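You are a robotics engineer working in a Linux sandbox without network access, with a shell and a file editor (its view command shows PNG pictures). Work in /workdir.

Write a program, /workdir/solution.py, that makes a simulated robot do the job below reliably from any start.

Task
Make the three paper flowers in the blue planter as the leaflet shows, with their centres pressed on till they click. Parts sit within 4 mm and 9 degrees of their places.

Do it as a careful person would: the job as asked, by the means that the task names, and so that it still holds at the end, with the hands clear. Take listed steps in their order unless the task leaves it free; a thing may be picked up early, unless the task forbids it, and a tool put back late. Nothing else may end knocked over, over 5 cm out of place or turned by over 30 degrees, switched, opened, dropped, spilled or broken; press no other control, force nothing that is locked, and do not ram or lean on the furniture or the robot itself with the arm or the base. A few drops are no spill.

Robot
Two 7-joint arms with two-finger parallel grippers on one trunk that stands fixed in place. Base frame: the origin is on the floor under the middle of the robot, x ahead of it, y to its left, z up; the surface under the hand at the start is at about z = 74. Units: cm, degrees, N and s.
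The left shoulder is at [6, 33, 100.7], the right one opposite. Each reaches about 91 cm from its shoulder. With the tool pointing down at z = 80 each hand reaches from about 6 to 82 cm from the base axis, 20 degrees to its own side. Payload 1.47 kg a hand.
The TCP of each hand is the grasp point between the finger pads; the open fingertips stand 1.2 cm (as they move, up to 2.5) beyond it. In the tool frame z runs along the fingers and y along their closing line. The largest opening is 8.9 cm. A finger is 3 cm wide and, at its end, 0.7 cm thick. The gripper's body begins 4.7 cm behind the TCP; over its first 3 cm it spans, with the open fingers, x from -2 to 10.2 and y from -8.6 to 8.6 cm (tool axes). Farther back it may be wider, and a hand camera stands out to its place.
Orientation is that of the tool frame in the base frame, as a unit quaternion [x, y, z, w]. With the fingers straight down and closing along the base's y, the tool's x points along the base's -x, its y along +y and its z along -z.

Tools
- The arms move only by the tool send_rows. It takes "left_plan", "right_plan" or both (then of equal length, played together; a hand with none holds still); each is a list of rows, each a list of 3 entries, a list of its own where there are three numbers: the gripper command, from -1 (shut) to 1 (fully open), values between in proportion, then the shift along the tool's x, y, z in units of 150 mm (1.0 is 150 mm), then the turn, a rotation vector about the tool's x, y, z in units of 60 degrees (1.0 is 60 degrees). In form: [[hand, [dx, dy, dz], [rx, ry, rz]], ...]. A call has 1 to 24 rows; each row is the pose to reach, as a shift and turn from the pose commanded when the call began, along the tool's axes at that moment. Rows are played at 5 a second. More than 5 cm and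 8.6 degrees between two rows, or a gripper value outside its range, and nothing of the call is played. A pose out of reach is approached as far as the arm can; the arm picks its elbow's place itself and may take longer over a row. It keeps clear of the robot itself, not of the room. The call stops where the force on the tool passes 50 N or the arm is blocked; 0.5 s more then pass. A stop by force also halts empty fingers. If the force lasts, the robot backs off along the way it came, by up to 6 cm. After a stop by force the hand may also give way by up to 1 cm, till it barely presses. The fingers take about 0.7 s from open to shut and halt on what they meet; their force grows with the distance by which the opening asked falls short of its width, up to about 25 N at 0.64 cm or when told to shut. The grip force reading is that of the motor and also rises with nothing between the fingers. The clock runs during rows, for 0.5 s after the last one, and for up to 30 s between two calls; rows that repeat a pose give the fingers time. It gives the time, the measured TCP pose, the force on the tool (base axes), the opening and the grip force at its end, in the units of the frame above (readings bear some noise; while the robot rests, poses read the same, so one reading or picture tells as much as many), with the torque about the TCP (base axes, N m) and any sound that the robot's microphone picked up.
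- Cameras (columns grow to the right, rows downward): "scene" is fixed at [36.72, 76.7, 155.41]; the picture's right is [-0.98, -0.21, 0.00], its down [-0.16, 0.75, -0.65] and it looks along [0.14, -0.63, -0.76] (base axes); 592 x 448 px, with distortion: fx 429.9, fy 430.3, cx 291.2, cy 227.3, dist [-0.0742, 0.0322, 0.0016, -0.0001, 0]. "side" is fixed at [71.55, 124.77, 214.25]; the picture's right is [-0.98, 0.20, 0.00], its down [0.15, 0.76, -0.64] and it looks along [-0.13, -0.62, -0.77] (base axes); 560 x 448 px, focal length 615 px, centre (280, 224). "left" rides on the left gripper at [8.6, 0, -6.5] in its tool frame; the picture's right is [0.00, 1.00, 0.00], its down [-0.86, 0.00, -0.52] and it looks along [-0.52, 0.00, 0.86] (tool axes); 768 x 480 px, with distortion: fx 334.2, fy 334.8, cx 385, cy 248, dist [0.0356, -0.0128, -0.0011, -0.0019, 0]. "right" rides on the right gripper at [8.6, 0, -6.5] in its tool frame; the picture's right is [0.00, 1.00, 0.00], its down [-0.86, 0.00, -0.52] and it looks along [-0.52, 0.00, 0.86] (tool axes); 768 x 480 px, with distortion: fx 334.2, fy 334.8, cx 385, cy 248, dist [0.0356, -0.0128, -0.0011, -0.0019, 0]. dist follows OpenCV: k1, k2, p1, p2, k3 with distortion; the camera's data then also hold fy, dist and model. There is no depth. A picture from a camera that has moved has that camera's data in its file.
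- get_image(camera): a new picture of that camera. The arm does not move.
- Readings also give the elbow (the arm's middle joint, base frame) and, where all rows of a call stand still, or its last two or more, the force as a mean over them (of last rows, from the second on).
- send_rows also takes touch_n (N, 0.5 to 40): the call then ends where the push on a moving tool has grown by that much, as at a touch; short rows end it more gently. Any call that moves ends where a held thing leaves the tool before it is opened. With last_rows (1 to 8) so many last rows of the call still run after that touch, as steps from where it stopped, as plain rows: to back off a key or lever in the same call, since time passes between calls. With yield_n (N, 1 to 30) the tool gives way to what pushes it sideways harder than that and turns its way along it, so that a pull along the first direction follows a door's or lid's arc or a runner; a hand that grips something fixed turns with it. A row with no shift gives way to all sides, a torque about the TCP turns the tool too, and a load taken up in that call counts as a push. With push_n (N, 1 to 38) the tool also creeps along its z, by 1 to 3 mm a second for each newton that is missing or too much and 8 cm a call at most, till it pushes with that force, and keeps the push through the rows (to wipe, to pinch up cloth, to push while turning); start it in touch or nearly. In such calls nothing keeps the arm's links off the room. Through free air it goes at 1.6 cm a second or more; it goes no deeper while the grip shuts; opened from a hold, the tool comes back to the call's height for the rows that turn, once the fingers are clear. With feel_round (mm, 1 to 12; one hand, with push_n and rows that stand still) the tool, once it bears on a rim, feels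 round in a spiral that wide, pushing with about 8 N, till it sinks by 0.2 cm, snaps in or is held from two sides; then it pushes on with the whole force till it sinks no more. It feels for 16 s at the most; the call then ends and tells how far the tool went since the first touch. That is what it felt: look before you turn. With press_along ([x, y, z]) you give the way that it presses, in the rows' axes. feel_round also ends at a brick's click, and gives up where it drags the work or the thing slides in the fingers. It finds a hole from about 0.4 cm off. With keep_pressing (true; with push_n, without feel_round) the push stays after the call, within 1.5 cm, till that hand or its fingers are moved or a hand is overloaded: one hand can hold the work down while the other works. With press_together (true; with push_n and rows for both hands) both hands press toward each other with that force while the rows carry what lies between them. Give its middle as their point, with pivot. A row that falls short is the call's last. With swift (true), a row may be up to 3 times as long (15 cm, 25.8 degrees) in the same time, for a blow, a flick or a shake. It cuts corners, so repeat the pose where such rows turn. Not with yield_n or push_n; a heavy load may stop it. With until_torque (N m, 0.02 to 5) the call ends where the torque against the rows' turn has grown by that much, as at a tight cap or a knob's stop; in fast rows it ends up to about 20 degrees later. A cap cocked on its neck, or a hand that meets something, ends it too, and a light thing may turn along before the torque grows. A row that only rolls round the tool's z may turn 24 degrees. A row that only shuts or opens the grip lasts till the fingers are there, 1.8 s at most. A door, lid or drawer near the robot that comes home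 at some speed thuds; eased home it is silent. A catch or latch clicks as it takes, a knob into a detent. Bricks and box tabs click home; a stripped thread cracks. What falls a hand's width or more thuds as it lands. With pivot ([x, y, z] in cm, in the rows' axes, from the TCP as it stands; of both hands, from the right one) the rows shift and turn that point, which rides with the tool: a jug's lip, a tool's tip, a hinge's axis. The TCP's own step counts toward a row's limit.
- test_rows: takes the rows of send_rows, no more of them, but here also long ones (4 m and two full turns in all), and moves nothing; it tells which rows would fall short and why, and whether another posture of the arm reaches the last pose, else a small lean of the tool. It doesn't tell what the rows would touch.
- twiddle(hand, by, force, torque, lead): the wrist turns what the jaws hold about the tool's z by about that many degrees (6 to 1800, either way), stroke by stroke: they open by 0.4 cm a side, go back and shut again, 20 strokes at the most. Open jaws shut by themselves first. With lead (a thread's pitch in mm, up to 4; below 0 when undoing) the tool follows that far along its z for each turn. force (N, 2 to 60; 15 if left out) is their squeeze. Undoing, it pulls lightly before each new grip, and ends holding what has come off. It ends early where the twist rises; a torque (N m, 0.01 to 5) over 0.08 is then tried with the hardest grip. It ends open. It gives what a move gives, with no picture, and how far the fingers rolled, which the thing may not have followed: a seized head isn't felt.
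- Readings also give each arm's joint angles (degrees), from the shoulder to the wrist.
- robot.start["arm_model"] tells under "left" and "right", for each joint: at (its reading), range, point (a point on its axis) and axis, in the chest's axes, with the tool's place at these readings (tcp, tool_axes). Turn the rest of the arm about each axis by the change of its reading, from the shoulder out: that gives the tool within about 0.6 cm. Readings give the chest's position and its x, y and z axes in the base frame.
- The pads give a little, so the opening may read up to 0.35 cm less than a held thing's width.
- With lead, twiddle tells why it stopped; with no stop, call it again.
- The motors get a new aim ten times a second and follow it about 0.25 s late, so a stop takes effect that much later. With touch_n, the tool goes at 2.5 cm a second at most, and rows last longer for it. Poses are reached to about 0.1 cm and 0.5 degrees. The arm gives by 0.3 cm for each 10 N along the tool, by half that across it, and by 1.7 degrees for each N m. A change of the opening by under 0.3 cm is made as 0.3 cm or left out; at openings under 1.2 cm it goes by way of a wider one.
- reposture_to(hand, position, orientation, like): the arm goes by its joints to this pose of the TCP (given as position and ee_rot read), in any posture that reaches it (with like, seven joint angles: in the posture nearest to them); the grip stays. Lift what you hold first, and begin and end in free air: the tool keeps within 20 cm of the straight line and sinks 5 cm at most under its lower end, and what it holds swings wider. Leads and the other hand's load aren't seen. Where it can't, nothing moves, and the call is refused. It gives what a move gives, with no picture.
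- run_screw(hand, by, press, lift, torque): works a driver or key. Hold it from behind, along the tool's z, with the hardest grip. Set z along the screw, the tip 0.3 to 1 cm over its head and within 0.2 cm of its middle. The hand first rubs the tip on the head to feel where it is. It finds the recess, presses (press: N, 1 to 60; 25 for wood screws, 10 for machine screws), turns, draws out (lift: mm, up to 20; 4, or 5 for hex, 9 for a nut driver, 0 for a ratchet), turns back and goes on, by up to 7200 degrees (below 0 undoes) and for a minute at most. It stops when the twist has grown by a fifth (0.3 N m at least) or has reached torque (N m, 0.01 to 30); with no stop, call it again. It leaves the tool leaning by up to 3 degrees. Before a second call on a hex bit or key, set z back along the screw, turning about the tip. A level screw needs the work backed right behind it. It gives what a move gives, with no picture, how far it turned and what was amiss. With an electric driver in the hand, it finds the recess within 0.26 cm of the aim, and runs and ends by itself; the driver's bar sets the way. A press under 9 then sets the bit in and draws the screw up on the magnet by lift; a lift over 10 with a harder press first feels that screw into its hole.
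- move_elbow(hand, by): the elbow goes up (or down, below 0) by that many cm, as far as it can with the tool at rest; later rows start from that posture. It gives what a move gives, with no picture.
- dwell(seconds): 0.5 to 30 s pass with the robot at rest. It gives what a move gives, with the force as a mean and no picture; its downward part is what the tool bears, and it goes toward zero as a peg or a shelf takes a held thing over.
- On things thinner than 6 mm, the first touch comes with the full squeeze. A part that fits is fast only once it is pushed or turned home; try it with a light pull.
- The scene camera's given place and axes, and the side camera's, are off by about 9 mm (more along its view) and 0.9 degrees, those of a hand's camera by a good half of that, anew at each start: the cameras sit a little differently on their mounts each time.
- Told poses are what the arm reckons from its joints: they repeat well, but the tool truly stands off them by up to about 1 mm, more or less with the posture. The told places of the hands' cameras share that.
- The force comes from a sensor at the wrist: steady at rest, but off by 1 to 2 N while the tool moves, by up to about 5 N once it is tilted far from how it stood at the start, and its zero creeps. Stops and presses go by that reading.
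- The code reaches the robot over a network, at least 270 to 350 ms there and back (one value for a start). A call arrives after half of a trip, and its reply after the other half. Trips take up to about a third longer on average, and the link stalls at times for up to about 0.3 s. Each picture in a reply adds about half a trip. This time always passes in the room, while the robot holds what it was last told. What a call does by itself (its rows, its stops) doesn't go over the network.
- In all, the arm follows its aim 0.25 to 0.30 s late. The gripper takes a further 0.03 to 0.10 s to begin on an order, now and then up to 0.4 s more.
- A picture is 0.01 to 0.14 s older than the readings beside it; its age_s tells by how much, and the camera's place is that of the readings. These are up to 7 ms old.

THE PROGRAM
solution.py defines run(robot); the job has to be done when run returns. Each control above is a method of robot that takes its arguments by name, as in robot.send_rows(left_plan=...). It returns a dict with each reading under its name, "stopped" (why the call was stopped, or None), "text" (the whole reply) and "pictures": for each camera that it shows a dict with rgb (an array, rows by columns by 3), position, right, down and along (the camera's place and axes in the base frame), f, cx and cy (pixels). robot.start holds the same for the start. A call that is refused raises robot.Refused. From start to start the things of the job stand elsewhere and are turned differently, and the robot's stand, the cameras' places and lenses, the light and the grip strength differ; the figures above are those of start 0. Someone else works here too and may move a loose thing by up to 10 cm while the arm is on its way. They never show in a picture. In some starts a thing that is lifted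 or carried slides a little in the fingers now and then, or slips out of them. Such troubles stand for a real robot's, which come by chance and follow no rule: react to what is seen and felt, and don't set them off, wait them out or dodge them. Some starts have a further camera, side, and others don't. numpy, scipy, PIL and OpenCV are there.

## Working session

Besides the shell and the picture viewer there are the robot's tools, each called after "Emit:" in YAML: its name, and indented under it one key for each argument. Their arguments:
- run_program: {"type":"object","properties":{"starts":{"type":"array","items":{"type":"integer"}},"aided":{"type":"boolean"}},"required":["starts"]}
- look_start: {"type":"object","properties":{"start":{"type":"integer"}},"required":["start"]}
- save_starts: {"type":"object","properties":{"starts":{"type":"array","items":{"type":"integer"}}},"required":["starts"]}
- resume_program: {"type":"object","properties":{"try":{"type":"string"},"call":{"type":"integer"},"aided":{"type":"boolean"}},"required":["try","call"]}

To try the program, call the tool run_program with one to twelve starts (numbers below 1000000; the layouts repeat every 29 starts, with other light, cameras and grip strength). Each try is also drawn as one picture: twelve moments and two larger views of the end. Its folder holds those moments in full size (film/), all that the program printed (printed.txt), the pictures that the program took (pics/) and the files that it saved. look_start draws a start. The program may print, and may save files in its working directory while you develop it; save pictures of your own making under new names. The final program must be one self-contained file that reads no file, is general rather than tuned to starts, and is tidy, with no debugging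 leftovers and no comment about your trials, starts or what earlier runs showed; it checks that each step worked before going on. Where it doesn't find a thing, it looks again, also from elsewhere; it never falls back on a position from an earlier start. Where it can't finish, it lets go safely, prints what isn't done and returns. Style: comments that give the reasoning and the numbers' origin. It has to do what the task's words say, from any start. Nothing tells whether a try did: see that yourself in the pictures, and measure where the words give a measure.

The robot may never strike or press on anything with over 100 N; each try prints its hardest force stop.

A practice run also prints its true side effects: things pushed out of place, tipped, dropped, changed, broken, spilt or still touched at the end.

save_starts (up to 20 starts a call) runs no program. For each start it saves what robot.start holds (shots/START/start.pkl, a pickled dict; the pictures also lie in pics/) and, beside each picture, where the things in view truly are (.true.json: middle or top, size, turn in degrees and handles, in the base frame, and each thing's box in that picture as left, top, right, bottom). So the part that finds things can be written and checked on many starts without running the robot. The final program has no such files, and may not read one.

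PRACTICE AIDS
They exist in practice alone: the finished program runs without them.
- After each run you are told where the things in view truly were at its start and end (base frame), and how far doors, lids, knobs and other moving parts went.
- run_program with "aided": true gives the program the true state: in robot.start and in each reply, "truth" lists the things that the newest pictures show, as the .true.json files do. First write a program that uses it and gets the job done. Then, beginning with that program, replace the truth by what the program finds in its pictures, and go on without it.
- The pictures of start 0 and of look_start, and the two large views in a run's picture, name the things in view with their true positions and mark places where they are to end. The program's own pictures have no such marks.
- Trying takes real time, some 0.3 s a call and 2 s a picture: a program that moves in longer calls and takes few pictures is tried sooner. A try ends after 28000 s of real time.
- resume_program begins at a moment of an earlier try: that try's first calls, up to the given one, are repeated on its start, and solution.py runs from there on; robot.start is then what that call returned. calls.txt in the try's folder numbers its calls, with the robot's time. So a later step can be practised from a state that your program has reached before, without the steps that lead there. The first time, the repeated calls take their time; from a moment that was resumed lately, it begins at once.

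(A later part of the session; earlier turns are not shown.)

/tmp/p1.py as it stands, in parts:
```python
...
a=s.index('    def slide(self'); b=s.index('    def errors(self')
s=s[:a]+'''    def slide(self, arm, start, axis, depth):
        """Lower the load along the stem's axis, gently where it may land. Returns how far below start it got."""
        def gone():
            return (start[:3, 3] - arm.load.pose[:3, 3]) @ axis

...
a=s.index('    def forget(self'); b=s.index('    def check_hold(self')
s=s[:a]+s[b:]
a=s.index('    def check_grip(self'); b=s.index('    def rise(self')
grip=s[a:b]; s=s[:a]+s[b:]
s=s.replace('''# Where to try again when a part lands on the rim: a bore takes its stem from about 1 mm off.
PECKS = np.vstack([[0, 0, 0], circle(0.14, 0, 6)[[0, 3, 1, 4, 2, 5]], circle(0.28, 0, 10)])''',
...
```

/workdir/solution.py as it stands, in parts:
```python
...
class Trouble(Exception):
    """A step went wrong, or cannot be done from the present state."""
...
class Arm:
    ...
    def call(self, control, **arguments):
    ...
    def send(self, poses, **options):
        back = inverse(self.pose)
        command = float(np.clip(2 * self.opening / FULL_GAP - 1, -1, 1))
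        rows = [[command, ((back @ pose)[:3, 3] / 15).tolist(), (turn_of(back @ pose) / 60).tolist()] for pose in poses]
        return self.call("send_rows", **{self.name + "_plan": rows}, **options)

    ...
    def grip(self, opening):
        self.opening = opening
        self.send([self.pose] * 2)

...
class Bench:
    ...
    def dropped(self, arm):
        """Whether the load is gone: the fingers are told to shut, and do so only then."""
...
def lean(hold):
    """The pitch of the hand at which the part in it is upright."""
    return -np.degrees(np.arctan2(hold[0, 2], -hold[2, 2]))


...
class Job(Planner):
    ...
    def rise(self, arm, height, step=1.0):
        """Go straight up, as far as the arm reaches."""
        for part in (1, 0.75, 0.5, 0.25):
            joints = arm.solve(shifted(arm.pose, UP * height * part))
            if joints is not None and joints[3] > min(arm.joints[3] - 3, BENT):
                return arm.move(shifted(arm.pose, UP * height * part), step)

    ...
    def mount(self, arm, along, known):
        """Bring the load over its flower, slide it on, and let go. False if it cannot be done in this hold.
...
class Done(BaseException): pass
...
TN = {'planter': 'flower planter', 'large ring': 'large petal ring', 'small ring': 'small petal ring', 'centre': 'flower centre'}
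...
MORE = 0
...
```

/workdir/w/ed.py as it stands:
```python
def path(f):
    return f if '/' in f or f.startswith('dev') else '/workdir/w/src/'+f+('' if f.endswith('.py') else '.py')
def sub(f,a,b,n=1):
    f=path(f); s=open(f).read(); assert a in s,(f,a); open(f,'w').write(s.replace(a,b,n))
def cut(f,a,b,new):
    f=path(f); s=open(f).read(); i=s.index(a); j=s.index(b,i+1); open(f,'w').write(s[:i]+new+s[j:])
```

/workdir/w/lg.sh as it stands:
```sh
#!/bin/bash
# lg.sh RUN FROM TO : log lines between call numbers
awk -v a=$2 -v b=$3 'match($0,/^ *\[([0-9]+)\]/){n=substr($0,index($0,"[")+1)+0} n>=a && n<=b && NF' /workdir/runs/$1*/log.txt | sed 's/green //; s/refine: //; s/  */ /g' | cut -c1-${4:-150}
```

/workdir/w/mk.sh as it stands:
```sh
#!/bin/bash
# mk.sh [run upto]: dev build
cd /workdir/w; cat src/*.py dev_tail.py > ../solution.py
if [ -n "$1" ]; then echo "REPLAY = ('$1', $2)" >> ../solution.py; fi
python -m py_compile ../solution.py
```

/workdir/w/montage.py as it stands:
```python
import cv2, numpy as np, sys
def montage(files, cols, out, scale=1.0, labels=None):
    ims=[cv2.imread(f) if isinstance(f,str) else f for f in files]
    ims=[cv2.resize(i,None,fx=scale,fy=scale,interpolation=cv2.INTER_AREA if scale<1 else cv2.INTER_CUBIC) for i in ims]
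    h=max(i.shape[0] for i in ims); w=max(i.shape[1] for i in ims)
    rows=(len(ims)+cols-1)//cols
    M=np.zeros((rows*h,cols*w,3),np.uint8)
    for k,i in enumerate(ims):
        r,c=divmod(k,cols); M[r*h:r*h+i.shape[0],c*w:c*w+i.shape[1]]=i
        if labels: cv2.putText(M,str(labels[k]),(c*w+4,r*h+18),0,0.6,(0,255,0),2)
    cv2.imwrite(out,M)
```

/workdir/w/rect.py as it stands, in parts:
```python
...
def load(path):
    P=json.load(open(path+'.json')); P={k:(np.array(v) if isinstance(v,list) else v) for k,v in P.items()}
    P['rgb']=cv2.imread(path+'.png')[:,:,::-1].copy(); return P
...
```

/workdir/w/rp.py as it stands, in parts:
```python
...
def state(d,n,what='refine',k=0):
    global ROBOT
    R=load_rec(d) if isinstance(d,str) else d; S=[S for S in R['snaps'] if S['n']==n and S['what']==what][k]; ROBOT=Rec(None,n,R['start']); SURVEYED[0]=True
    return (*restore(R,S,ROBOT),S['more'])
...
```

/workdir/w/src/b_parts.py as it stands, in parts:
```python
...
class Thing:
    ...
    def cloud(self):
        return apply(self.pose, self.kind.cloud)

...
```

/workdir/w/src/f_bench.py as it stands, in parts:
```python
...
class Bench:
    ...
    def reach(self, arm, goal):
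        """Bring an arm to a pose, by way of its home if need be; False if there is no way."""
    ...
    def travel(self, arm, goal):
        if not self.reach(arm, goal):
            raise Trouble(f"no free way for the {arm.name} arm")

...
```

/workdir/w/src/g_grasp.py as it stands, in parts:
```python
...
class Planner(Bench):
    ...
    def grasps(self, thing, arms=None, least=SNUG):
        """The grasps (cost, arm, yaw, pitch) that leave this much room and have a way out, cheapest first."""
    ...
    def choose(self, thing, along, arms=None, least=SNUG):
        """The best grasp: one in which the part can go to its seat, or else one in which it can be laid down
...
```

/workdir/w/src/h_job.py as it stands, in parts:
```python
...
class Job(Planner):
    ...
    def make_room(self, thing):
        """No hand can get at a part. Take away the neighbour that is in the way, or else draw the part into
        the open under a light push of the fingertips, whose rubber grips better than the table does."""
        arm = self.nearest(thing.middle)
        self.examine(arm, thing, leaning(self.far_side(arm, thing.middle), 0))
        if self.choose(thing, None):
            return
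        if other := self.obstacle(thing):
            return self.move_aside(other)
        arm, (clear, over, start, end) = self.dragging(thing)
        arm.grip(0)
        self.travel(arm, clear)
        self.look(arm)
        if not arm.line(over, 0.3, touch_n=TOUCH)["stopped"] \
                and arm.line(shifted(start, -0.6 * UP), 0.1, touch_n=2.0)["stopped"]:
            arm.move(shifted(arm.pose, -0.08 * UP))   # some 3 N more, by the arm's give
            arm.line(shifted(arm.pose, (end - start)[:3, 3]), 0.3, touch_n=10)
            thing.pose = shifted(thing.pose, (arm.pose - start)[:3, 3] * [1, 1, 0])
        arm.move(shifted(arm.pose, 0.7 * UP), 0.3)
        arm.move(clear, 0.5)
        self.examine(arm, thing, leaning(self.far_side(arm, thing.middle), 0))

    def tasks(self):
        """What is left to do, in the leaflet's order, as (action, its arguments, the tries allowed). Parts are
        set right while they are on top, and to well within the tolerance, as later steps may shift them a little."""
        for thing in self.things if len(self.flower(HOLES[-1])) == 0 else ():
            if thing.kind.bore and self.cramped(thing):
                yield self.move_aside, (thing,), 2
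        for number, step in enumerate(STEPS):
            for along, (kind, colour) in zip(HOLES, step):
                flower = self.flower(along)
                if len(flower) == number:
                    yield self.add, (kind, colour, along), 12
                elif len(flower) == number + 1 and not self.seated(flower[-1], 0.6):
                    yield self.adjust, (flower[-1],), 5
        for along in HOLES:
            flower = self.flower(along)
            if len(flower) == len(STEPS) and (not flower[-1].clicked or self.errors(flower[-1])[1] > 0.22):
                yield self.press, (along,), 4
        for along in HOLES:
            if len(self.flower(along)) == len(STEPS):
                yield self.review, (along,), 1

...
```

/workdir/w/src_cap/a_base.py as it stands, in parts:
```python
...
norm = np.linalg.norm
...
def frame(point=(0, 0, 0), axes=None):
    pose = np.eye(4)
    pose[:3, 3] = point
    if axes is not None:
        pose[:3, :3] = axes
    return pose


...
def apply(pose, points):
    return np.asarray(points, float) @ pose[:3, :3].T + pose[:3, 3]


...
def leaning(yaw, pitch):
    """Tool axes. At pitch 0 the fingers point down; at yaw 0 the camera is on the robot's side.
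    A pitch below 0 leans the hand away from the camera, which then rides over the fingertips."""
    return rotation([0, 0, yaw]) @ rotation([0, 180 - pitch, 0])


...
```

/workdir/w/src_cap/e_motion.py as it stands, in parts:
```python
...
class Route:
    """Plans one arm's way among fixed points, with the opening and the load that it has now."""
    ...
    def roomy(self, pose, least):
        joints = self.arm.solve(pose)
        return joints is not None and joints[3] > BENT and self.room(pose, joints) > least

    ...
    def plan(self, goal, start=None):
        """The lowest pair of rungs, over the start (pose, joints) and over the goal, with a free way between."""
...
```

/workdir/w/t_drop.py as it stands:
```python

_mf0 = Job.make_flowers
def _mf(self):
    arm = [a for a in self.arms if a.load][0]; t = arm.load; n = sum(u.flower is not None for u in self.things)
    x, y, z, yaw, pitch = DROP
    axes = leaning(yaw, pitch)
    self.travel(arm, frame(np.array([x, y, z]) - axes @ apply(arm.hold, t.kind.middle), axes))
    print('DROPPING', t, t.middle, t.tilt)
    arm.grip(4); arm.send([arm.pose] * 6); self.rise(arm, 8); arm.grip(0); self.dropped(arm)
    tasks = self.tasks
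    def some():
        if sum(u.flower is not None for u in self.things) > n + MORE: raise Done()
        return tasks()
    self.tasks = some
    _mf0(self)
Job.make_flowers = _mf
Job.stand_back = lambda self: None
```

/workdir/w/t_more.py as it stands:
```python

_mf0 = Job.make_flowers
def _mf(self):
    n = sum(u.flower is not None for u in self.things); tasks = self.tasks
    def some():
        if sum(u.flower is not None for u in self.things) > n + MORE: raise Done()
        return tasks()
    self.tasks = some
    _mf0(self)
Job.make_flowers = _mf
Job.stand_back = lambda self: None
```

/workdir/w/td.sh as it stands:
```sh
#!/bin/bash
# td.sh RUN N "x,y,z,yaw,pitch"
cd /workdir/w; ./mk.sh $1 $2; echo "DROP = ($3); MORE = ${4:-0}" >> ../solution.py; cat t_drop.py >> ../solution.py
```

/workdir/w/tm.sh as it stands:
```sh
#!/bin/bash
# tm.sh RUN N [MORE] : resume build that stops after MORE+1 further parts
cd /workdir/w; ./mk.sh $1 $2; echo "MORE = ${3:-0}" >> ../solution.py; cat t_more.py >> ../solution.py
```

```bash
cd /workdir/w; ./lg.sh 051 0 900 150 | head -50
```

```text
[748] 2v yellow centre [63.13 10.77 74.12] y109 t0 mf 0.00 | err [0.03 0.17 0.12] yaw 0 tilt 0
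[748] 2v yellow centre [63.13 10.77 74.11] y113 t0 mf 0.00 | err [0.03 0.17 0.11] yaw 0 tilt 0
[748] make_out: True yellow centre [63.13 10.77 74.11] y113 t0 mf 0.00 | err [0.03 0.17 0.11] yaw 0 tilt 0
[748] obstacle: None
[748] dragging: left [64.33 11.77 78.12] [-0.32 -0.77 -0.55] [3.46 2. 0. ]
[767] 2v yellow centre [65.37 12. 74.07] y125 t0 mf 0.00 | err [0.07 0.1 0.07] yaw 0 tilt 0
[767] 2v yellow centre [65.37 12. 74.07] y122 t0 mf 0.00 | err [0.07 0.1 0.07] yaw 0 tilt 0
[767] make_out: True yellow centre [65.37 12. 74.07] y122 t0 mf 0.00 | err [0.07 0.1 0.07] yaw 0 tilt 0
[767] choose: yellow centre [65. 12.] cost 14.1 left (65, -55) False
[767] choose: yellow centre [65. 12.] cost 14.1 left (65, -55) False
[774] 2v yellow centre [65.35 12.06 74.14] y125 t0 mf 0.00 | err [0.05 0.16 0.14] yaw 0 tilt 0
[774] 2v yellow centre [65.35 12.06 74.13] y126 t0 mf 0.00 | err [0.05 0.16 0.13] yaw 0 tilt 0
[774] make_out: True yellow centre [65.35 12.06 74.13] y126 t0 mf 0.00 | err [0.05 0.16 0.13] yaw 0 tilt 0
[774] choose: yellow centre [65. 12.] cost 14.2 left (65, -55) False
[774] choose: yellow centre [65. 12.] cost 14.2 left (65, -55) False
[774] choose: yellow centre [65. 12.] cost 14.2 left (65, -55) False
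[776] 1v yellow centre [65.32 12.07 74.13] y126 t0 mf 0.00 | err [0.02 0.17 0.13] yaw 0 tilt 0
[780] take: gap 2.09 above plan 0.01 F [0.7 0. 1. ]
[782] 1v yellow centre [65.33 12.02 77.08] y126 t0 mf 0.00 | err [0.03 0.22 0.18] yaw 0 tilt 0
[782] check_hold: waist [-0.96 -0.01 2.26] lean -54.7 roll -0.0 gap 2.09
 [787] REFUSED reposture_to it found no way there; nothing moved [ 71. 4. -0. 123. -55. 77. 127.] [ -6. 48. 13. 50. 42. 103. -108.]
[798] 2v yellow centre [38.06 0.03 74.03] y-94 t0 mf 0.00 | err [0.06 0.13 0.03] yaw 0 tilt 0
[798] 2v yellow centre [38.06 0.03 74.05] y-99 t0 mf 0.00 | err [0.06 0.13 0.05] yaw 0 tilt 0
[798] make_out: True yellow centre [38.06 0.03 74.05] y-99 t0 mf 0.00 | err [0.06 0.13 0.05] yaw 0 tilt 0
[798] lay_down: done
[798] choose: yellow centre [38. 0.] cost 1.9 left (105, -25) True
[802] 2v orange small ring [58.84 11.24 90.91] y35 t0 mf 0.02 | err [0.04 0.14 0.06] yaw 0 tilt 0
[802] inspect: orange small ring errors [ 0.06 0.1 -0.65] clock 1655.6 cpu 21
[802] find_way_in: entry [58.85 11.23 92.8 ] less hole [ 0.07 -0.08] axis [ 0. -0. 1.]
[808] 2v yellow centre [38.02 0.04 74.02] y-98 t0 mf 0.00 | err [0.02 0.14 0.02] yaw 0 tilt 0
[808] 2v yellow centre [38.01 0.04 74.03] y-95 t0 mf 0.00 | err [0.01 0.14 0.03] yaw 0 tilt 0
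[808] make_out: True yellow centre [38.01 0.04 74.03] y-95 t0 mf 0.00 | err [0.01 0.14 0.03] yaw 0 tilt 0
[808] choose: yellow centre [38. 0.] cost 1.9 left (105, -25) True
[810] 1v yellow centre [38.02 0.04 74.02] y-95 t0 mf 0.00 | err [0.02 0.14 0.02] yaw 0 tilt 0
[814] take: gap 2.09 above plan 0.04 F [0.5 0.5 0.7]
[816] 1v yellow centre [37.98 -0.11 77.1 ] y-95 t0 mf 0.02 | err [-0.03 -0.01 0.1 ] yaw 0 tilt 0
[816] check_hold: waist [-1.04 0.05 2.17] lean -25.1 roll 0.0 gap 2.09
[820] 1v yellow centre [58.88 11.32 95.25] y-43 t1 mf 0.00 | err [0.08 0.12 0.05] yaw 0 tilt 0
[820] check_hold: waist [-1.05 0.01 2.18] lean -25.1 roll -0.0 gap 2.09
[822] 1v yellow centre [58.83 11.24 93.65] y-47 t0 mf 0.00 | err [0.13 0.04 0.05] yaw 0 tilt 1
[822] check_hold: waist [-1.05 0.02 2.18] lean -25.1 roll -0.0 gap 2.09
[825] slide: gone 0.50/0.60 F [0.3 1.1 1.6]
[831] 2v yellow centre [58.76 11.28 92.34] y-44 t0 mf 0.01 | err [-0.04 0.08 0.14] yaw 0 tilt 0
[831] inspect: yellow centre errors [0.14 0.03 0. ] clock 1706.1 cpu 24
cut short
calls 831 cpu 24
```

```bash
cd /workdir/w; python - <<'EOF'
from ed import *
sub('h_job', 'yield self.move_aside, (thing,), 2', 'yield self.move_aside, (thing,), 4')
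EOF
./tm.sh 049_start60 94
```

```text
(no output)
```

Emit:
resume_program:
  try: "049_start60"
  call: 94
  aided: true

```text
start 60: the program ran to its end; ended at 376 s after 76 calls; force stops 0; side effects: none; picture: runs/052_start60/film.png
truly, at the start (base frame, cm): flower planter middle [55.8, 11.6, 76.3], turned -86.0 degrees; short stem middle [54.9, 33.5, 81.6], turned 90.0 degrees; leaf pair middle [62.8, -25.5, 75.5], turned -54.0 degrees; large petal ring middle [42.7, 34.2, 74.7], turned 140.0 degrees; small petal ring middle [70.4, -10.3, 75.4], turned 161.0 degrees; tall stem middle [76.1, 33.5, 83.6], turned 90.0 degrees; leaf pair middle [68.1, -35.4, 74.7], turned -121.0 degrees; large petal ring middle [76.1, 44.5, 75.5], turned 90.0 degrees; small petal ring middle [57.0, -10.2, 75.4], turned -129.0 degrees; short stem middle [65.5, 33.5, 81.6], turned 90.0 degrees; leaf pair middle [77.9, -28.0, 75.2], turned -77.0 degrees; large petal ring middle [52.5, 46.8, 75.6], turned 137.0 degrees; small petal ring middle [78.9, -14.4, 75.4], turned -129.0 degrees; flower centre middle [62.5, -2.0, 75.2], turned 35.0 degrees; flower centre middle [63.6, 10.7, 74.8], turned -32.0 degrees; flower centre middle [70.6, 25.1, 74.8], turned -130.0 degrees
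truly, at the end (base frame, cm): flower planter middle [58.8, 11.1, 76.3], turned -84.0 degrees; short stem middle [57.8, 19.8, 82.0], turned 65.0 degrees; leaf pair middle [62.8, -25.6, 75.5], turned -54.0 degrees; large petal ring middle [42.7, 34.2, 74.7], turned 140.0 degrees; small petal ring middle [70.4, -10.4, 75.4], turned 161.0 degrees; tall stem middle [76.1, 33.5, 83.6], turned 90.0 degrees; leaf pair middle [68.1, -35.4, 74.7], turned -121.0 degrees; large petal ring middle [76.1, 44.5, 75.5], turned 90.0 degrees; small petal ring middle [57.0, -10.3, 75.4], turned -129.0 degrees; short stem middle [65.5, 33.5, 81.6], turned 90.0 degrees; leaf pair middle [77.9, -28.0, 75.2], turned -77.0 degrees; large petal ring middle [52.5, 46.8, 75.6], turned 137.0 degrees; small petal ring middle [78.9, -14.4, 75.4], turned -129.0 degrees; flower centre middle [38.0, -0.1, 74.8], turned -27.0 degrees; flower centre middle [63.6, 10.7, 74.8], turned -32.0 degrees; flower centre middle [70.6, 25.1, 74.8], turned -130.0 degrees
Aside yellow centre [63.66 10.78 74.81]
The planter has been moved.
Trying again: the planter is not where it was.
Aside yellow centre [63.66 10.78 74.81]
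Aside yellow centre [63.68 10.84 74.87]
Trying again: no way to take hold of the yellow centre.
Aside yellow centre [63.65 10.82 74.8 ]
cut short
calls 170 cpu 33
```

```bash
cd /workdir/w; ./lg.sh 052 0 900 130 | grep -v "v yellow" | head -40
```

```text
Aside yellow centre [63.66 10.78 74.81]
[94] choose: yellow centre [64. 11.] cost 10.5 left (180, -8) False
[124] 7v blue planter [58.8 11.31 73.88] y-84 t0 mf 0.02 | err [-0.01 0.2 -0.07] yaw -0 tilt 0
[124] 7v blue planter [58.78 11.31 73.87] y-84 t0 mf 0.02 | err [-0.02 0.2 -0.08] yaw -0 tilt 0
The planter has been moved.
[124] follow_planter: True pale blue planter [58.78 11.31 74. ] y-84 t0 mf 1.00 | err [-0.02 0.21 0.05] yaw -0 tilt 0
Trying again: the planter is not where it was.
Aside yellow centre [63.66 10.78 74.81]
[128] make_out: True yellow centre [63.68 10.84 74.1 ] y20 t0 mf 0.00 | err [0.08 0.14 0.1 ] yaw 0 tilt 0
[128] choose: yellow centre [64. 11.] cost 17.3 left (185, -8) False
[128] choose: yellow centre [64. 11.] cost 17.3 left (185, -8) False
Aside yellow centre [63.68 10.84 74.87]
[128] choose: yellow centre [64. 11.] cost 17.3 left (185, -8) False
[128] choose: yellow centre [64. 11.] cost 17.3 left (185, -8) False
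[133] make_out: True yellow centre [63.65 10.82 74.03] y25 t0 mf 0.00 | err [0.05 0.12 0.03] yaw 0 tilt 0
Trying again: no way to take hold of the yellow centre.
Aside yellow centre [63.65 10.82 74.8 ]
[137] make_out: True yellow centre [63.68 10.82 74.05] y19 t0 mf 0.00 | err [0.08 0.12 0.05] yaw 0 tilt 0
[137] choose: yellow centre [64. 11.] cost 20.3 left (185, -8) False
[137] choose: yellow centre [64. 11.] cost 20.3 left (185, -8) False
[137] choose: short stem [55. 34.] cost 4.0 left (210, -30) True
[141] find_way_in: entry [57.84 20.02 78.7 ] less hole [-0.02 -0.03] axis [0. 0. 1.]
[148] 2v short stem [54.92 33.65 74.86] y2 t0 mf 0.00 | err [-0. 0.14 0.06] yaw 0 tilt 0
[148] choose: short stem [55. 34.] cost 3.9 left (210, -30) True
[150] 1v short stem [54.91 33.69 74.86] y2 t0 mf 0.00 | err [0. 0.17 0.06] yaw 0 tilt 0
[154] take: gap 1.08 above plan -0.06 F [0.1 0.5 0.4]
[156] 1v short stem [54.92 33.65 80.63] y0 t0 mf 0.00 | err [0.08 0.12 0.03] yaw 0 tilt 0
[156] check_hold: waist [0.06 0.01 0.52] lean -29.1 roll 0.0 gap 1.08
[158] 1v short stem [57.83 20.03 83.2 ] y-23 t0 mf 0.00 | err [-0.04 0.14 -0. ] yaw 0 tilt 0
[158] check_hold: waist [0.01 0. 0.54] lean -29.5 roll 0.0 gap 1.08
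[160] 1v short stem [57.78 20.05 79.53] y-24 t0 mf 0.00 | err [-0.01 0.15 0.03] yaw 0 tilt 0
[160] check_hold: waist [0.04 0.01 0.54] lean -29.3 roll 0.0 gap 1.08
[164] slide: gone 3.47/3.50 F [0.3 0.2 0.5]
[170] 2v short stem [57.88 19.96 75.27] y-24 t0 mf 0.01 | err [0.06 0.17 0.07] yaw 0 tilt 0
[170] inspect: short stem errors [0.07 0.1 0. ] clock 375.2 cpu 33
cut short
calls 170 cpu 33
```

```bash
cd /workdir/w; python - <<'EOF'
from ed import *
sub('h_job', '''        if self.choose(thing, None):
            return
        if other''', '''        if next(self.grasps(thing), None):
            return
        if other''')
sub('/workdir/w/t_drop.py', '''    axes = leaning(yaw, pitch)
    self.travel(arm, frame(np.array([x, y, z]) - axes @ apply(arm.hold, t.kind.middle), axes))''', '''    for turn in (0, 30, -30, 60, -60, 90, -90, 120, -120, 150, -150, 180):
        axes = leaning(yaw + turn, pitch); goal = frame(np.array([x, y, z]) - axes @ apply(arm.hold, t.kind.middle), axes)
        if Route(arm, self.cloud(arm)).roomy(goal, 1.0) and self.reach(arm, goal): break''')
EOF
./td.sh 032_start17 185 "40,-10,88,90,95"
```

```text
(no output)
```

Emit:
resume_program:
  try: "032_start17"
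  call: 185
  aided: true

```text
start 17: the program ran to its end; ended at 478 s after 59 calls; force stops 0; side effects: none; picture: runs/053_start17/film.png
truly, at the start (base frame, cm): flower planter middle [50.3, 3.1, 76.3], turned -94.0 degrees; short stem middle [49.9, 23.5, 81.6], turned 90.0 degrees; leaf pair middle [55.6, -32.0, 75.5], turned 176.0 degrees; large petal ring middle [37.3, 25.6, 74.7], turned 13.0 degrees; small petal ring middle [54.6, -22.7, 75.4], turned -103.0 degrees; tall stem middle [71.1, 23.5, 83.6], turned 90.0 degrees; leaf pair middle [67.1, -49.6, 74.7], turned -10.0 degrees; large petal ring middle [71.1, 34.5, 75.5], turned 90.0 degrees; small petal ring middle [39.9, -28.1, 74.6], turned 28.0 degrees; short stem middle [60.5, 23.5, 81.6], turned 90.0 degrees; leaf pair middle [78.7, -32.1, 74.7], turned -114.0 degrees; large petal ring middle [61.3, 30.7, 75.5], turned -174.0 degrees; small petal ring middle [67.9, -21.5, 75.4], turned -152.0 degrees; flower centre middle [61.7, 0.8, 74.8], turned -80.0 degrees; flower centre middle [61.9, -5.6, 74.8], turned -156.0 degrees; flower centre middle [66.8, 12.1, 74.8], turned -156.0 degrees
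truly, at the end (base frame, cm): flower planter middle [50.3, 3.1, 76.3], turned -94.0 degrees; short stem middle [49.7, -5.7, 82.0], turned 54.0 degrees; leaf pair middle [49.6, -5.7, 81.2], turned -58.0 degrees; large petal ring middle [37.3, 25.6, 74.7], turned 13.0 degrees; small petal ring middle [54.6, -22.7, 75.4], turned -103.0 degrees; tall stem middle [50.3, 3.1, 84.0], turned 37.0 degrees; leaf pair middle [67.1, -49.6, 74.7], turned -10.0 degrees; large petal ring middle [71.1, 34.5, 75.5], turned 90.0 degrees; small petal ring middle [39.9, -28.1, 74.6], turned 28.0 degrees; short stem middle [50.9, 11.8, 82.0], turned 77.0 degrees; leaf pair middle [78.7, -32.1, 74.7], turned -114.0 degrees; large petal ring middle [61.3, 30.7, 75.5], turned -174.0 degrees; small petal ring middle [67.9, -21.5, 75.4], turned -152.0 degrees; flower centre middle [61.7, 0.8, 74.8], turned -80.0 degrees; flower centre middle [61.9, -5.6, 74.8], turned -156.0 degrees; flower centre middle [66.8, 12.1, 74.8], turned -156.0 degrees
The green leaf pair slipped from the fingers.
cut short
calls 243 cpu 16
```

```bash
cd /workdir/w; ./lg.sh 053 0 900 130 | grep -v -e "v leaf" -e "v short" | head -40; head -3 ../runs/053*/log.txt | cut -c1-100
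```

```text
DROPPING leaf pair [ 55.53 -32.06 78.36] 0.10007231583622633
The leaf pair slipped from the fingers.
[193] 2v FAILED leaf pair [49.6 -5.81 80.45] y121 t0 mf 1.00 | err [-6. 25.99 5.65] yaw -51 tilt 0
[193] 2v FAILED leaf pair [49.6 -5.81 80.45] y136 t0 mf 1.00 | err [-6. 25.99 5.65] yaw -36 tilt 0
[193] 2v FAILED leaf pair [49.6 -5.81 80.45] y151 t0 mf 1.00 | err [-6. 25.99 5.65] yaw -21 tilt 0
[193] 2v FAILED leaf pair [49.6 -5.81 80.45] y166 t0 mf 1.00 | err [-6. 25.99 5.65] yaw -6 tilt 0
[193] 2v FAILED leaf pair [49.6 -5.81 80.45] y-179 t0 mf 1.00 | err [-6. 25.99 5.65] yaw 9 tilt 0
[193] 2v FAILED leaf pair [49.6 -5.81 80.45] y-164 t0 mf 0.61 | err [-6. 25.99 5.65] yaw 24 tilt 0
[193] 2v FAILED leaf pair [49.6 -5.81 80.45] y-149 t0 mf 0.71 | err [-6. 25.99 5.65] yaw 39 tilt 0
[193] 2v FAILED leaf pair [49.6 -5.81 80.45] y-134 t0 mf 0.77 | err [-6. 25.99 5.65] yaw 54 tilt 0
[193] 2v FAILED leaf pair [49.6 -5.81 80.45] y-119 t0 mf 0.79 | err [-6. 25.99 5.65] yaw 69 tilt 0
[193] 2v FAILED leaf pair [49.6 -5.81 80.45] y-104 t0 mf 0.67 | err [-6. 25.99 5.65] yaw 84 tilt 0
[193] 2v FAILED leaf pair [49.6 -5.81 80.45] y-89 t0 mf 1.00 | err [-6. 25.99 5.65] yaw -81 tilt 0
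[193] 2v FAILED leaf pair [49.6 -5.81 85.7 ] y121 t0 mf 0.85 | err [-6. 25.99 10.9 ] yaw -51 tilt 0
[193] 2v FAILED leaf pair [49.6 -5.81 85.7 ] y136 t0 mf 0.88 | err [-6. 25.99 10.9 ] yaw -36 tilt 0
[193] 2v FAILED leaf pair [49.6 -5.81 85.7 ] y151 t0 mf 0.87 | err [-6. 25.99 10.9 ] yaw -21 tilt 0
[193] 2v FAILED leaf pair [49.6 -5.81 85.7 ] y166 t0 mf 0.83 | err [-6. 25.99 10.9 ] yaw -6 tilt 0
[193] 2v FAILED leaf pair [49.6 -5.81 85.7 ] y-179 t0 mf 0.81 | err [-6. 25.99 10.9 ] yaw 9 tilt 0
[193] 2v FAILED leaf pair [49.6 -5.81 85.7 ] y-164 t0 mf 0.87 | err [-6. 25.99 10.9 ] yaw 24 tilt 0
[193] 2v FAILED leaf pair [49.6 -5.81 85.7 ] y-149 t0 mf 0.92 | err [-6. 25.99 10.9 ] yaw 39 tilt 0
[193] 2v FAILED leaf pair [49.6 -5.81 85.7 ] y-134 t0 mf 0.93 | err [-6. 25.99 10.9 ] yaw 54 tilt 0
[193] 2v FAILED leaf pair [49.6 -5.81 85.7 ] y-119 t0 mf 0.93 | err [-6. 25.99 10.9 ] yaw 69 tilt 0
[193] 2v FAILED leaf pair [49.6 -5.81 85.7 ] y-104 t0 mf 0.91 | err [-6. 25.99 10.9 ] yaw 84 tilt 0
[193] 2v FAILED leaf pair [49.6 -5.81 85.7 ] y-89 t0 mf 0.86 | err [-6. 25.99 10.9 ] yaw -81 tilt 0
[193] 2v FAILED leaf pair [49.6 -5.81 85.7 ] y-74 t0 mf 0.87 | err [-6. 25.99 10.9 ] yaw -66 tilt 0
[193] fell_home: False
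[205] make_out: True leaf pair [ 55.53 -31.9 74.77] y172 t1 mf 0.02 | err [-0.07 -0.09 -0.03] yaw 0 tilt 0
[205] choose: leaf pair [ 56. -32.] cost 5.2 right (150, -38) True
[210] inspect: short stem errors [0.11 0.04 0. ] clock 404.1 cpu 11
[210] find_way_in: entry [49.65 -5.76 88.8 ] less hole [0.06 0.05] axis [0. 0. 1.]
[215] choose: leaf pair [ 56. -32.] cost 5.3 right (150, -38) True
[221] take: gap 1.63 above plan -0.05 F [-0.7 0.3 0.4]
[223] check_hold: waist [-0.92 0.05 2.11] lean -37.8 roll -0.0 gap 1.63
 [223] REFUSED reposture_to it found no way there; nothing moved [ 17. 2. 0. 115. 42. 64. -102.] [ 9. 12. -7. 137. -97. 18. 125.]
[227] check_hold: waist [-0.94 0.02 2.12] lean -37.8 roll 0.0 gap 1.63
[229] check_hold: waist [-0.92 0. 2.12] lean -37.7 roll -0.0 gap 1.63
[235] slide: gone 8.37/8.35 F [-1.3 0.2 1.1]
[243] inspect: leaf pair errors [-0.05 0.07 1.36] clock 477.5 cpu 16
cut short
calls 243 cpu 16
DROPPING green leaf pair [ 55.53 -32.06  78.36] 0.10007231583622633
The green leaf pair slipped from the fingers.
[193] refine: 2v FAILED green leaf pair   [49.6  -5.81 80.45] y121 t0 mf 1.00 | err [-6.   25.99  5.
```

```bash
cd /workdir/w; python - <<'EOF'
from rp import *
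b,t,v,m=state('032_start17',185,'mount'); arm=[a for a in b.arms if a.load][0]; r=Route(arm,b.cloud(arm))
for x,y,z,p in ((40,-14,88,80),(40,-14,90,90),(42,-16,88,90),(42,-16,92,100)):
    ok=[]
    for yaw in range(0,360,15):
        axes=leaning(yaw,p); g=frame(np.array([x,y,z])-axes@apply(arm.hold,t.kind.middle),axes)
        if r.roomy(g,1.0) and r.plan(g): ok.append(yaw)
    print(x,y,z,p,ok)
EOF
```

```text
40 -14 88 80 [90, 105, 120, 135, 150, 165, 180, 270, 285, 300, 315, 330]
40 -14 90 90 [90, 105, 120, 135, 150, 165, 180, 270, 285, 300, 315, 330]
42 -16 88 90 []
42 -16 92 100 [75, 90, 105, 120, 135, 150, 165, 270, 285, 300, 315, 330]
```

```bash
cd /workdir/w; ./td.sh 032_start17 185 "40,-14,90,120,90"
```

```text
(no output)
```

Emit:
resume_program:
  try: "032_start17"
  call: 185
  aided: true

```text
start 17: the program ran to its end; ended at 518 s after 78 calls; force stops 0; side effects: none; picture: runs/054_start17/film.png
truly, at the start (base frame, cm): flower planter middle [50.3, 3.1, 76.3], turned -94.0 degrees; short stem middle [49.9, 23.5, 81.6], turned 90.0 degrees; leaf pair middle [55.6, -32.0, 75.5], turned 176.0 degrees; large petal ring middle [37.3, 25.6, 74.7], turned 13.0 degrees; small petal ring middle [54.6, -22.7, 75.4], turned -103.0 degrees; tall stem middle [71.1, 23.5, 83.6], turned 90.0 degrees; leaf pair middle [67.1, -49.6, 74.7], turned -10.0 degrees; large petal ring middle [71.1, 34.5, 75.5], turned 90.0 degrees; small petal ring middle [39.9, -28.1, 74.6], turned 28.0 degrees; short stem middle [60.5, 23.5, 81.6], turned 90.0 degrees; leaf pair middle [78.7, -32.1, 74.7], turned -114.0 degrees; large petal ring middle [61.3, 30.7, 75.5], turned -174.0 degrees; small petal ring middle [67.9, -21.5, 75.4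], turned -152.0 degrees; flower centre middle [61.7, 0.8, 74.8], turned -80.0 degrees; flower centre middle [61.9, -5.6, 74.8], turned -156.0 degrees; flower centre middle [66.8, 12.1, 74.8], turned -156.0 degrees
truly, at the end (base frame, cm): flower planter middle [50.3, 3.1, 76.3], turned -94.0 degrees; short stem middle [49.6, -5.7, 82.0], turned 54.0 degrees; leaf pair middle [49.6, -5.8, 81.2], turned 121.0 degrees; large petal ring middle [37.3, 25.6, 74.7], turned 13.0 degrees; small petal ring middle [54.6, -22.7, 75.4], turned -103.0 degrees; tall stem middle [50.3, 3.1, 84.0], turned 37.0 degrees; leaf pair middle [67.1, -49.6, 74.7], turned -10.0 degrees; large petal ring middle [71.1, 34.5, 75.5], turned 90.0 degrees; small petal ring middle [39.9, -28.1, 74.6], turned 28.0 degrees; short stem middle [50.9, 11.8, 82.0], turned 77.0 degrees; leaf pair middle [78.7, -32.1, 74.7], turned -114.0 degrees; large petal ring middle [61.3, 30.7, 75.5], turned -174.0 degrees; small petal ring middle [67.9, -21.5, 75.4], turned -152.0 degrees; flower centre middle [61.7, 0.8, 74.8], turned -80.0 degrees; flower centre middle [61.9, -5.6, 74.8], turned -156.0 degrees; flower centre middle [66.8, 12.1, 74.8], turned -156.0 degrees
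The green leaf pair slipped from the fingers.
cut short
calls 263 cpu 22
```

```bash
cd /workdir/w; ./lg.sh 054 0 900 130 | grep -v -e "v leaf" -e "v short" -e FAILED | head -40
```

```text
DROPPING leaf pair [ 39.99 -14.05 90.03] 128.20239390433647
The leaf pair slipped from the fingers.
[196] fell_home: False
[208] make_out: False leaf pair [ 43.4 -17.7 74.4] y91 t0 mf 1.00 | err [-0.1 -0.2 0.4] yaw -3 tilt 0
[208] make_out: False leaf pair [ 43.7 -13.8 74.4] y76 t0 mf 1.00 | err [0.2 3.7 0.4] yaw -18 tilt 0
[208] make_out: False leaf pair [ 43.7 -21.9 74.4] y91 t0 mf 1.00 | err [ 0.2 -4.4 0.4] yaw -3 tilt 0
[220] make_out: True leaf pair [ 43.33 -17.56 73.69] y94 t4 mf 0.02 | err [-0.12 -0.05 -0.31] yaw -0 tilt 0
[220] choose: leaf pair [ 43. -18.] cost 6.9 right (270, -38) True
[225] inspect: short stem errors [0.07 0.05 0. ] clock 440.2 cpu 15
[225] find_way_in: entry [49.69 -5.75 88.8 ] less hole [0.09 0.06] axis [0. 0. 1.]
[231] choose: leaf pair [ 43. -18.] cost 6.4 right (270, -38) True
[237] take: gap 1.68 above plan 0.12 F [-0.8 0.2 1. ]
[239] check_hold: waist [-1.05 0.03 2.32] lean -38.2 roll -0.0 gap 1.68
[243] check_hold: waist [-1.02 0.01 2.3 ] lean -38.3 roll -0.0 gap 1.68
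[245] check_hold: waist [-1.03 0.01 2.32] lean -38.2 roll 0.1 gap 1.68
[249] slide: gone 3.13/8.35 F [-0.8 0. 2.4]
[252] slide: gone 3.14/8.35 F [-0.8 0.2 2.4]
[257] slide: gone 8.31/8.35 F [-0.6 0.4 1.2]
[263] inspect: leaf pair errors [0.02 0.1 0.66] clock 517.0 cpu 22
cut short
calls 263 cpu 22
```

```bash
cd /workdir/w; cat > t_sl.py <<'EOF'
import glob,pickle,numpy as np,re
for d in sorted(glob.glob('/workdir/runs/0*')):
    try: log=open(d+'/log.txt').read()
    except Exception: continue
    if 'slipped' not in log or 'DROPPING' in log or int(d[14:17]) in range(39,49): continue
    R=pickle.load(open(d+'/rec.pkl','rb'))
    if R.get('base'): continue
    L=R['log']; names=re.findall(r'The (.*) slipped',log); k=0; P=None
    for i,(n,kw,r) in enumerate(L):
        for u in r.get('truth') or []:
            if u['name']=='flower planter': P=u['centre']
        if r.get('stopped') and 'left the tool' in r['stopped'] and P:
            h='left' if 'left_plan' in kw or kw.get('hand')=='left' else 'right'
            j=max(j for j in range(i) if L[j][2][h+'_grasp_force']<5)
            p=np.array(r[h+'_position']); print(d[14:],n[:4],names[k][-11:] if k<len(names) else '?','dt %.0f'%(r['clock']-L[j+1][2]['clock']),'z %.0f'%p[2],'d %.0f'%np.linalg.norm(p[:2]-P[:2]),end=' | '); k+=1
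EOF
python t_sl.py | fold -w 220
```

```text
Traceback (most recent call last):
  File "/workdir/w/t_sl.py", line 14, in <module>
    j=max(j for j in range(i) if L[j][2][h+'_grasp_force']<5)
  File "/workdir/w/t_sl.py", line 14, in <genexpr>
    j=max(j for j in range(i) if L[j][2][h+'_grasp_force']<5)
                                 ~~~~~~~^^^^^^^^^^^^^^^^^^
KeyError: 'right_grasp_force'
```

```bash
cd /workdir/w; sed -i "s/L\[j\]\[2\]\[h+'_grasp_force'\]<5/L[j][2].get(h+'_grasp_force',9)<5/" t_sl.py; python t_sl.py | fold -w 220
```

```text
024_start2 repo ? dt 12 z 99 d 7 | 024_start2 send ? dt 5 z 98 d 8 | 028_start4 send llow centre dt 4 z 89 d 20 | 029_start11 repo  small ring dt 8 z 105 d 27 | 029_start11 send llow centre dt 6 z 101 d 22 | 029_start4 r
epo llow centre dt 8 z 81 d 20 | 029_start7 repo  large ring dt 6 z 90 d 26 | 031_start14 repo  small ring dt 4 z 86 d 24 | 031_start15 repo  small ring dt 5 z 89 d 18 | 031_start16 send n leaf pair dt 5 z 99 d 22 | 032_
start19 repo  large ring dt 5 z 92 d 21 | 032_start27 send n leaf pair dt 10 z 92 d 17 | 032_start27 repo n leaf pair dt 6 z 86 d 15 | 032_start27 repo  large ring dt 7 z 93 d 18 | 049_start65 repo  short stem dt 6 z 91 
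d 10 | 049_start69 send n leaf pair dt 2 z 80 d 24 | 
```

```bash
cd /workdir/w; cat > t_over.py <<'EOF'

_mount0 = Job.mount; DROPS = [(-8.8, 2.5, 4), (4.0, 1.0, 5), (7.5, -1.5, 3), (0, -2.5, 3)][FIRST:]
def _mount(self, arm, along, known):
    if not DROPS: return _mount0(self, arm, along, known)
    a, s, h = DROPS.pop(0); t = arm.load
    top = max(u.top for u in self.things if u.flower is not None and abs(u.flower - a) < 5)
    p = apply(self.planter.pose, (a, s, 0)); p[2] = top + h
    for yaw in range(0, 360, 20):
        axes = leaning(yaw + 120, lean(arm.hold)); goal = frame(p - axes @ apply(arm.hold, t.kind.middle), axes)
        if Route(arm, self.cloud(arm)).roomy(goal, 1.0) and self.reach(arm, goal): break
    print('DROPPING', t, t.middle)
    arm.grip(4); arm.send([arm.pose] * 10); self.rise(arm, 6); arm.grip(0); self.dropped(arm)
    print('LANDED', [(u['centre'], u['tilt']) for u in arm.call('get_image', camera='scene')['truth'] if u['name'] == TN.get(t.kind.name, t.kind.name)])
    raise Trouble('test drop')
Job.mount = _mount
_mf0 = Job.make_flowers
def _mf(self):
    arm = [a for a in self.arms if a.load][0]; n = sum(u.flower is not None for u in self.things)
    try: self.mount(arm, 0, None)
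    except Trouble: pass
    tasks = self.tasks
    def some():
        if sum(u.flower is not None for u in self.things) > n + MORE: raise Done()
        return tasks()
    self.tasks = some
    _mf0(self)
Job.make_flowers = _mf
Job.stand_back = lambda self: None
EOF
cat > to.sh <<'EOF'
#!/bin/bash
# to.sh RUN N FIRST [MORE]
cd /workdir/w; ./mk.sh $1 $2; echo "FIRST = $3; MORE = ${4:-0}" >> ../solution.py; cat t_over.py >> ../solution.py
EOF
chmod +x to.sh; ./to.sh 032_start17 593 0
```

```text
(no output)
```

Emit:
resume_program:
  try: "032_start17"
  call: 593
  aided: true

```text
start 17: the program ran to its end; ended at 1796 s after 392 calls; force stops 0; side effects: none; picture: runs/055_start17/film.png
truly, at the start (base frame, cm): flower planter middle [50.3, 3.1, 76.3], turned -94.0 degrees; short stem middle [49.9, 23.5, 81.6], turned 90.0 degrees; leaf pair middle [55.6, -32.0, 75.5], turned 176.0 degrees; large petal ring middle [37.3, 25.6, 74.7], turned 13.0 degrees; small petal ring middle [54.6, -22.7, 75.4], turned -103.0 degrees; tall stem middle [71.1, 23.5, 83.6], turned 90.0 degrees; leaf pair middle [67.1, -49.6, 74.7], turned -10.0 degrees; large petal ring middle [71.1, 34.5, 75.5], turned 90.0 degrees; small petal ring middle [39.9, -28.1, 74.6], turned 28.0 degrees; short stem middle [60.5, 23.5, 81.6], turned 90.0 degrees; leaf pair middle [78.7, -32.1, 74.7], turned -114.0 degrees; large petal ring middle [61.3, 30.7, 75.5], turned -174.0 degrees; small petal ring middle [67.9, -21.5, 75.4], turned -152.0 degrees; flower centre middle [61.7, 0.8, 74.8], turned -80.0 degrees; flower centre middle [61.9, -5.6, 74.8], turned -156.0 degrees; flower centre middle [66.8, 12.1, 74.8], turned -156.0 degrees
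truly, at the end (base frame, cm): flower planter middle [50.3, 3.1, 76.3], turned -94.0 degrees; short stem middle [49.7, -5.7, 82.0], turned 54.0 degrees; leaf pair middle [49.6, -5.7, 81.2], turned -62.0 degrees; large petal ring middle [49.7, -5.7, 86.4], turned -3.0 degrees; small petal ring middle [49.7, -5.7, 87.5], turned -153.0 degrees; tall stem middle [50.3, 3.0, 84.0], turned 36.0 degrees; leaf pair middle [51.0, 11.7, 81.2], turned 123.0 degrees; large petal ring middle [50.3, 3.0, 90.4], turned 41.0 degrees; small petal ring middle [50.3, 3.0, 91.5], turned 83.0 degrees; short stem middle [51.1, 11.7, 82.0], turned 76.0 degrees; leaf pair middle [50.3, 3.0, 81.2], turned -60.0 degrees; large petal ring middle [51.2, 11.5, 86.5], turned 168.0 degrees; small petal ring middle [51.2, 11.5, 87.6], turned -89.0 degrees; flower centre middle [49.6, -5.7, 89.0], turned -59.0 degrees; flower centre middle [51.3, 11.5, 89.0], turned 169.0 degrees; flower centre middle [52.9, 8.4, 87.6], turned -5.0 degrees
The yellow centre slipped from the fingers.
The yellow centre slipped from the fingers.
Trying again: test drop.
Trying again: the yellow centre is no longer where it was.
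The yellow centre slipped from the fingers.
Trying again: test drop.
Trying again: no yellow centre is in sight.
Trying again: no yellow centre is in sight.
cut short
calls 984 cpu 65
```

```bash
cd /workdir/w; grep -e DROPP -e LANDED -e Trying -e "make_out: True" -e fell_home ../runs/055*/log.txt | sed 's/  */ /g' | cut -c1-150 | head -30
```

```text
DROPPING yellow centre [47.13 -5.55 93.64]
LANDED [([49.6, -5.7, 89.0], 0), ([50.9, 11.8, 89.0], 0), ([42.3, -24.2, 75.0], 85)]
[605] fell_home: False
[618] make_out: True yellow centre [ 43.07 -24.1 75.44] y-68 t90 mf 0.02 | err [ 0.03 -0.2 0.44] yaw 0 tilt 85
[623] make_out: True yellow centre [ 43.02 -23.86 75.08] y-61 t90 mf 0.06 | err [ 0.02 -0.05 0.08] yaw 0 tilt 85
[643] make_out: True yellow centre [ 38.04 -20.62 74.01] y-175 t0 mf 0.00 | err [ 0.04 -0.12 0.01] yaw 0 tilt 0
[654] make_out: True yellow centre [ 38.07 -20.48 74.01] y177 t0 mf 0.00 | err [0.07 0.02 0.01] yaw 0 tilt 0
DROPPING yellow centre [49.51 6.92 97.12]
LANDED [([49.6, -5.7, 89.0], 0), ([50.9, 11.9, 89.0], 0), ([25.8, 12.9, 75.0], 85)]
Trying again: test drop.
[675] fell_home: False
[700] make_out: True yellow centre [25.44 12.89 74.46] y-3 t0 mf 0.05 | err [-0.36 -0.01 0.26] yaw 0 tilt 85
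[705] make_out: True yellow centre [24.92 12.87 75.04] y88 t90 mf 0.02 | err [-0.08 -0.05 0.04] yaw 0 tilt 85
[711] make_out: True yellow centre [24.87 13.14 75.17] y82 t90 mf 0.05 | err [-0.14 0.13 0.17] yaw 0 tilt 85
Trying again: the yellow centre is no longer where it was.
[718] make_out: True yellow centre [24.84 13.11 75.05] y83 t90 mf 0.03 | err [-0.17 0.11 0.05] yaw 0 tilt 85
[736] make_out: True yellow centre [35.16 19.94 74.04] y148 t0 mf 0.00 | err [0.06 0.04 0.04] yaw 0 tilt 0
[747] make_out: True yellow centre [35.16 19.77 74.06] y148 t0 mf 0.00 | err [ 0.06 -0.13 0.06] yaw 0 tilt 0
DROPPING yellow centre [52.28 10.34 92.83]
LANDED [([49.6, -5.7, 89.0], 0), ([51.3, 11.5, 89.0], 3), ([52.9, 8.4, 87.6], 98)]
Trying again: test drop.
[767] fell_home: False
Trying again: no yellow centre is in sight.
[877] fell_home: False
Trying again: no yellow centre is in sight.
```

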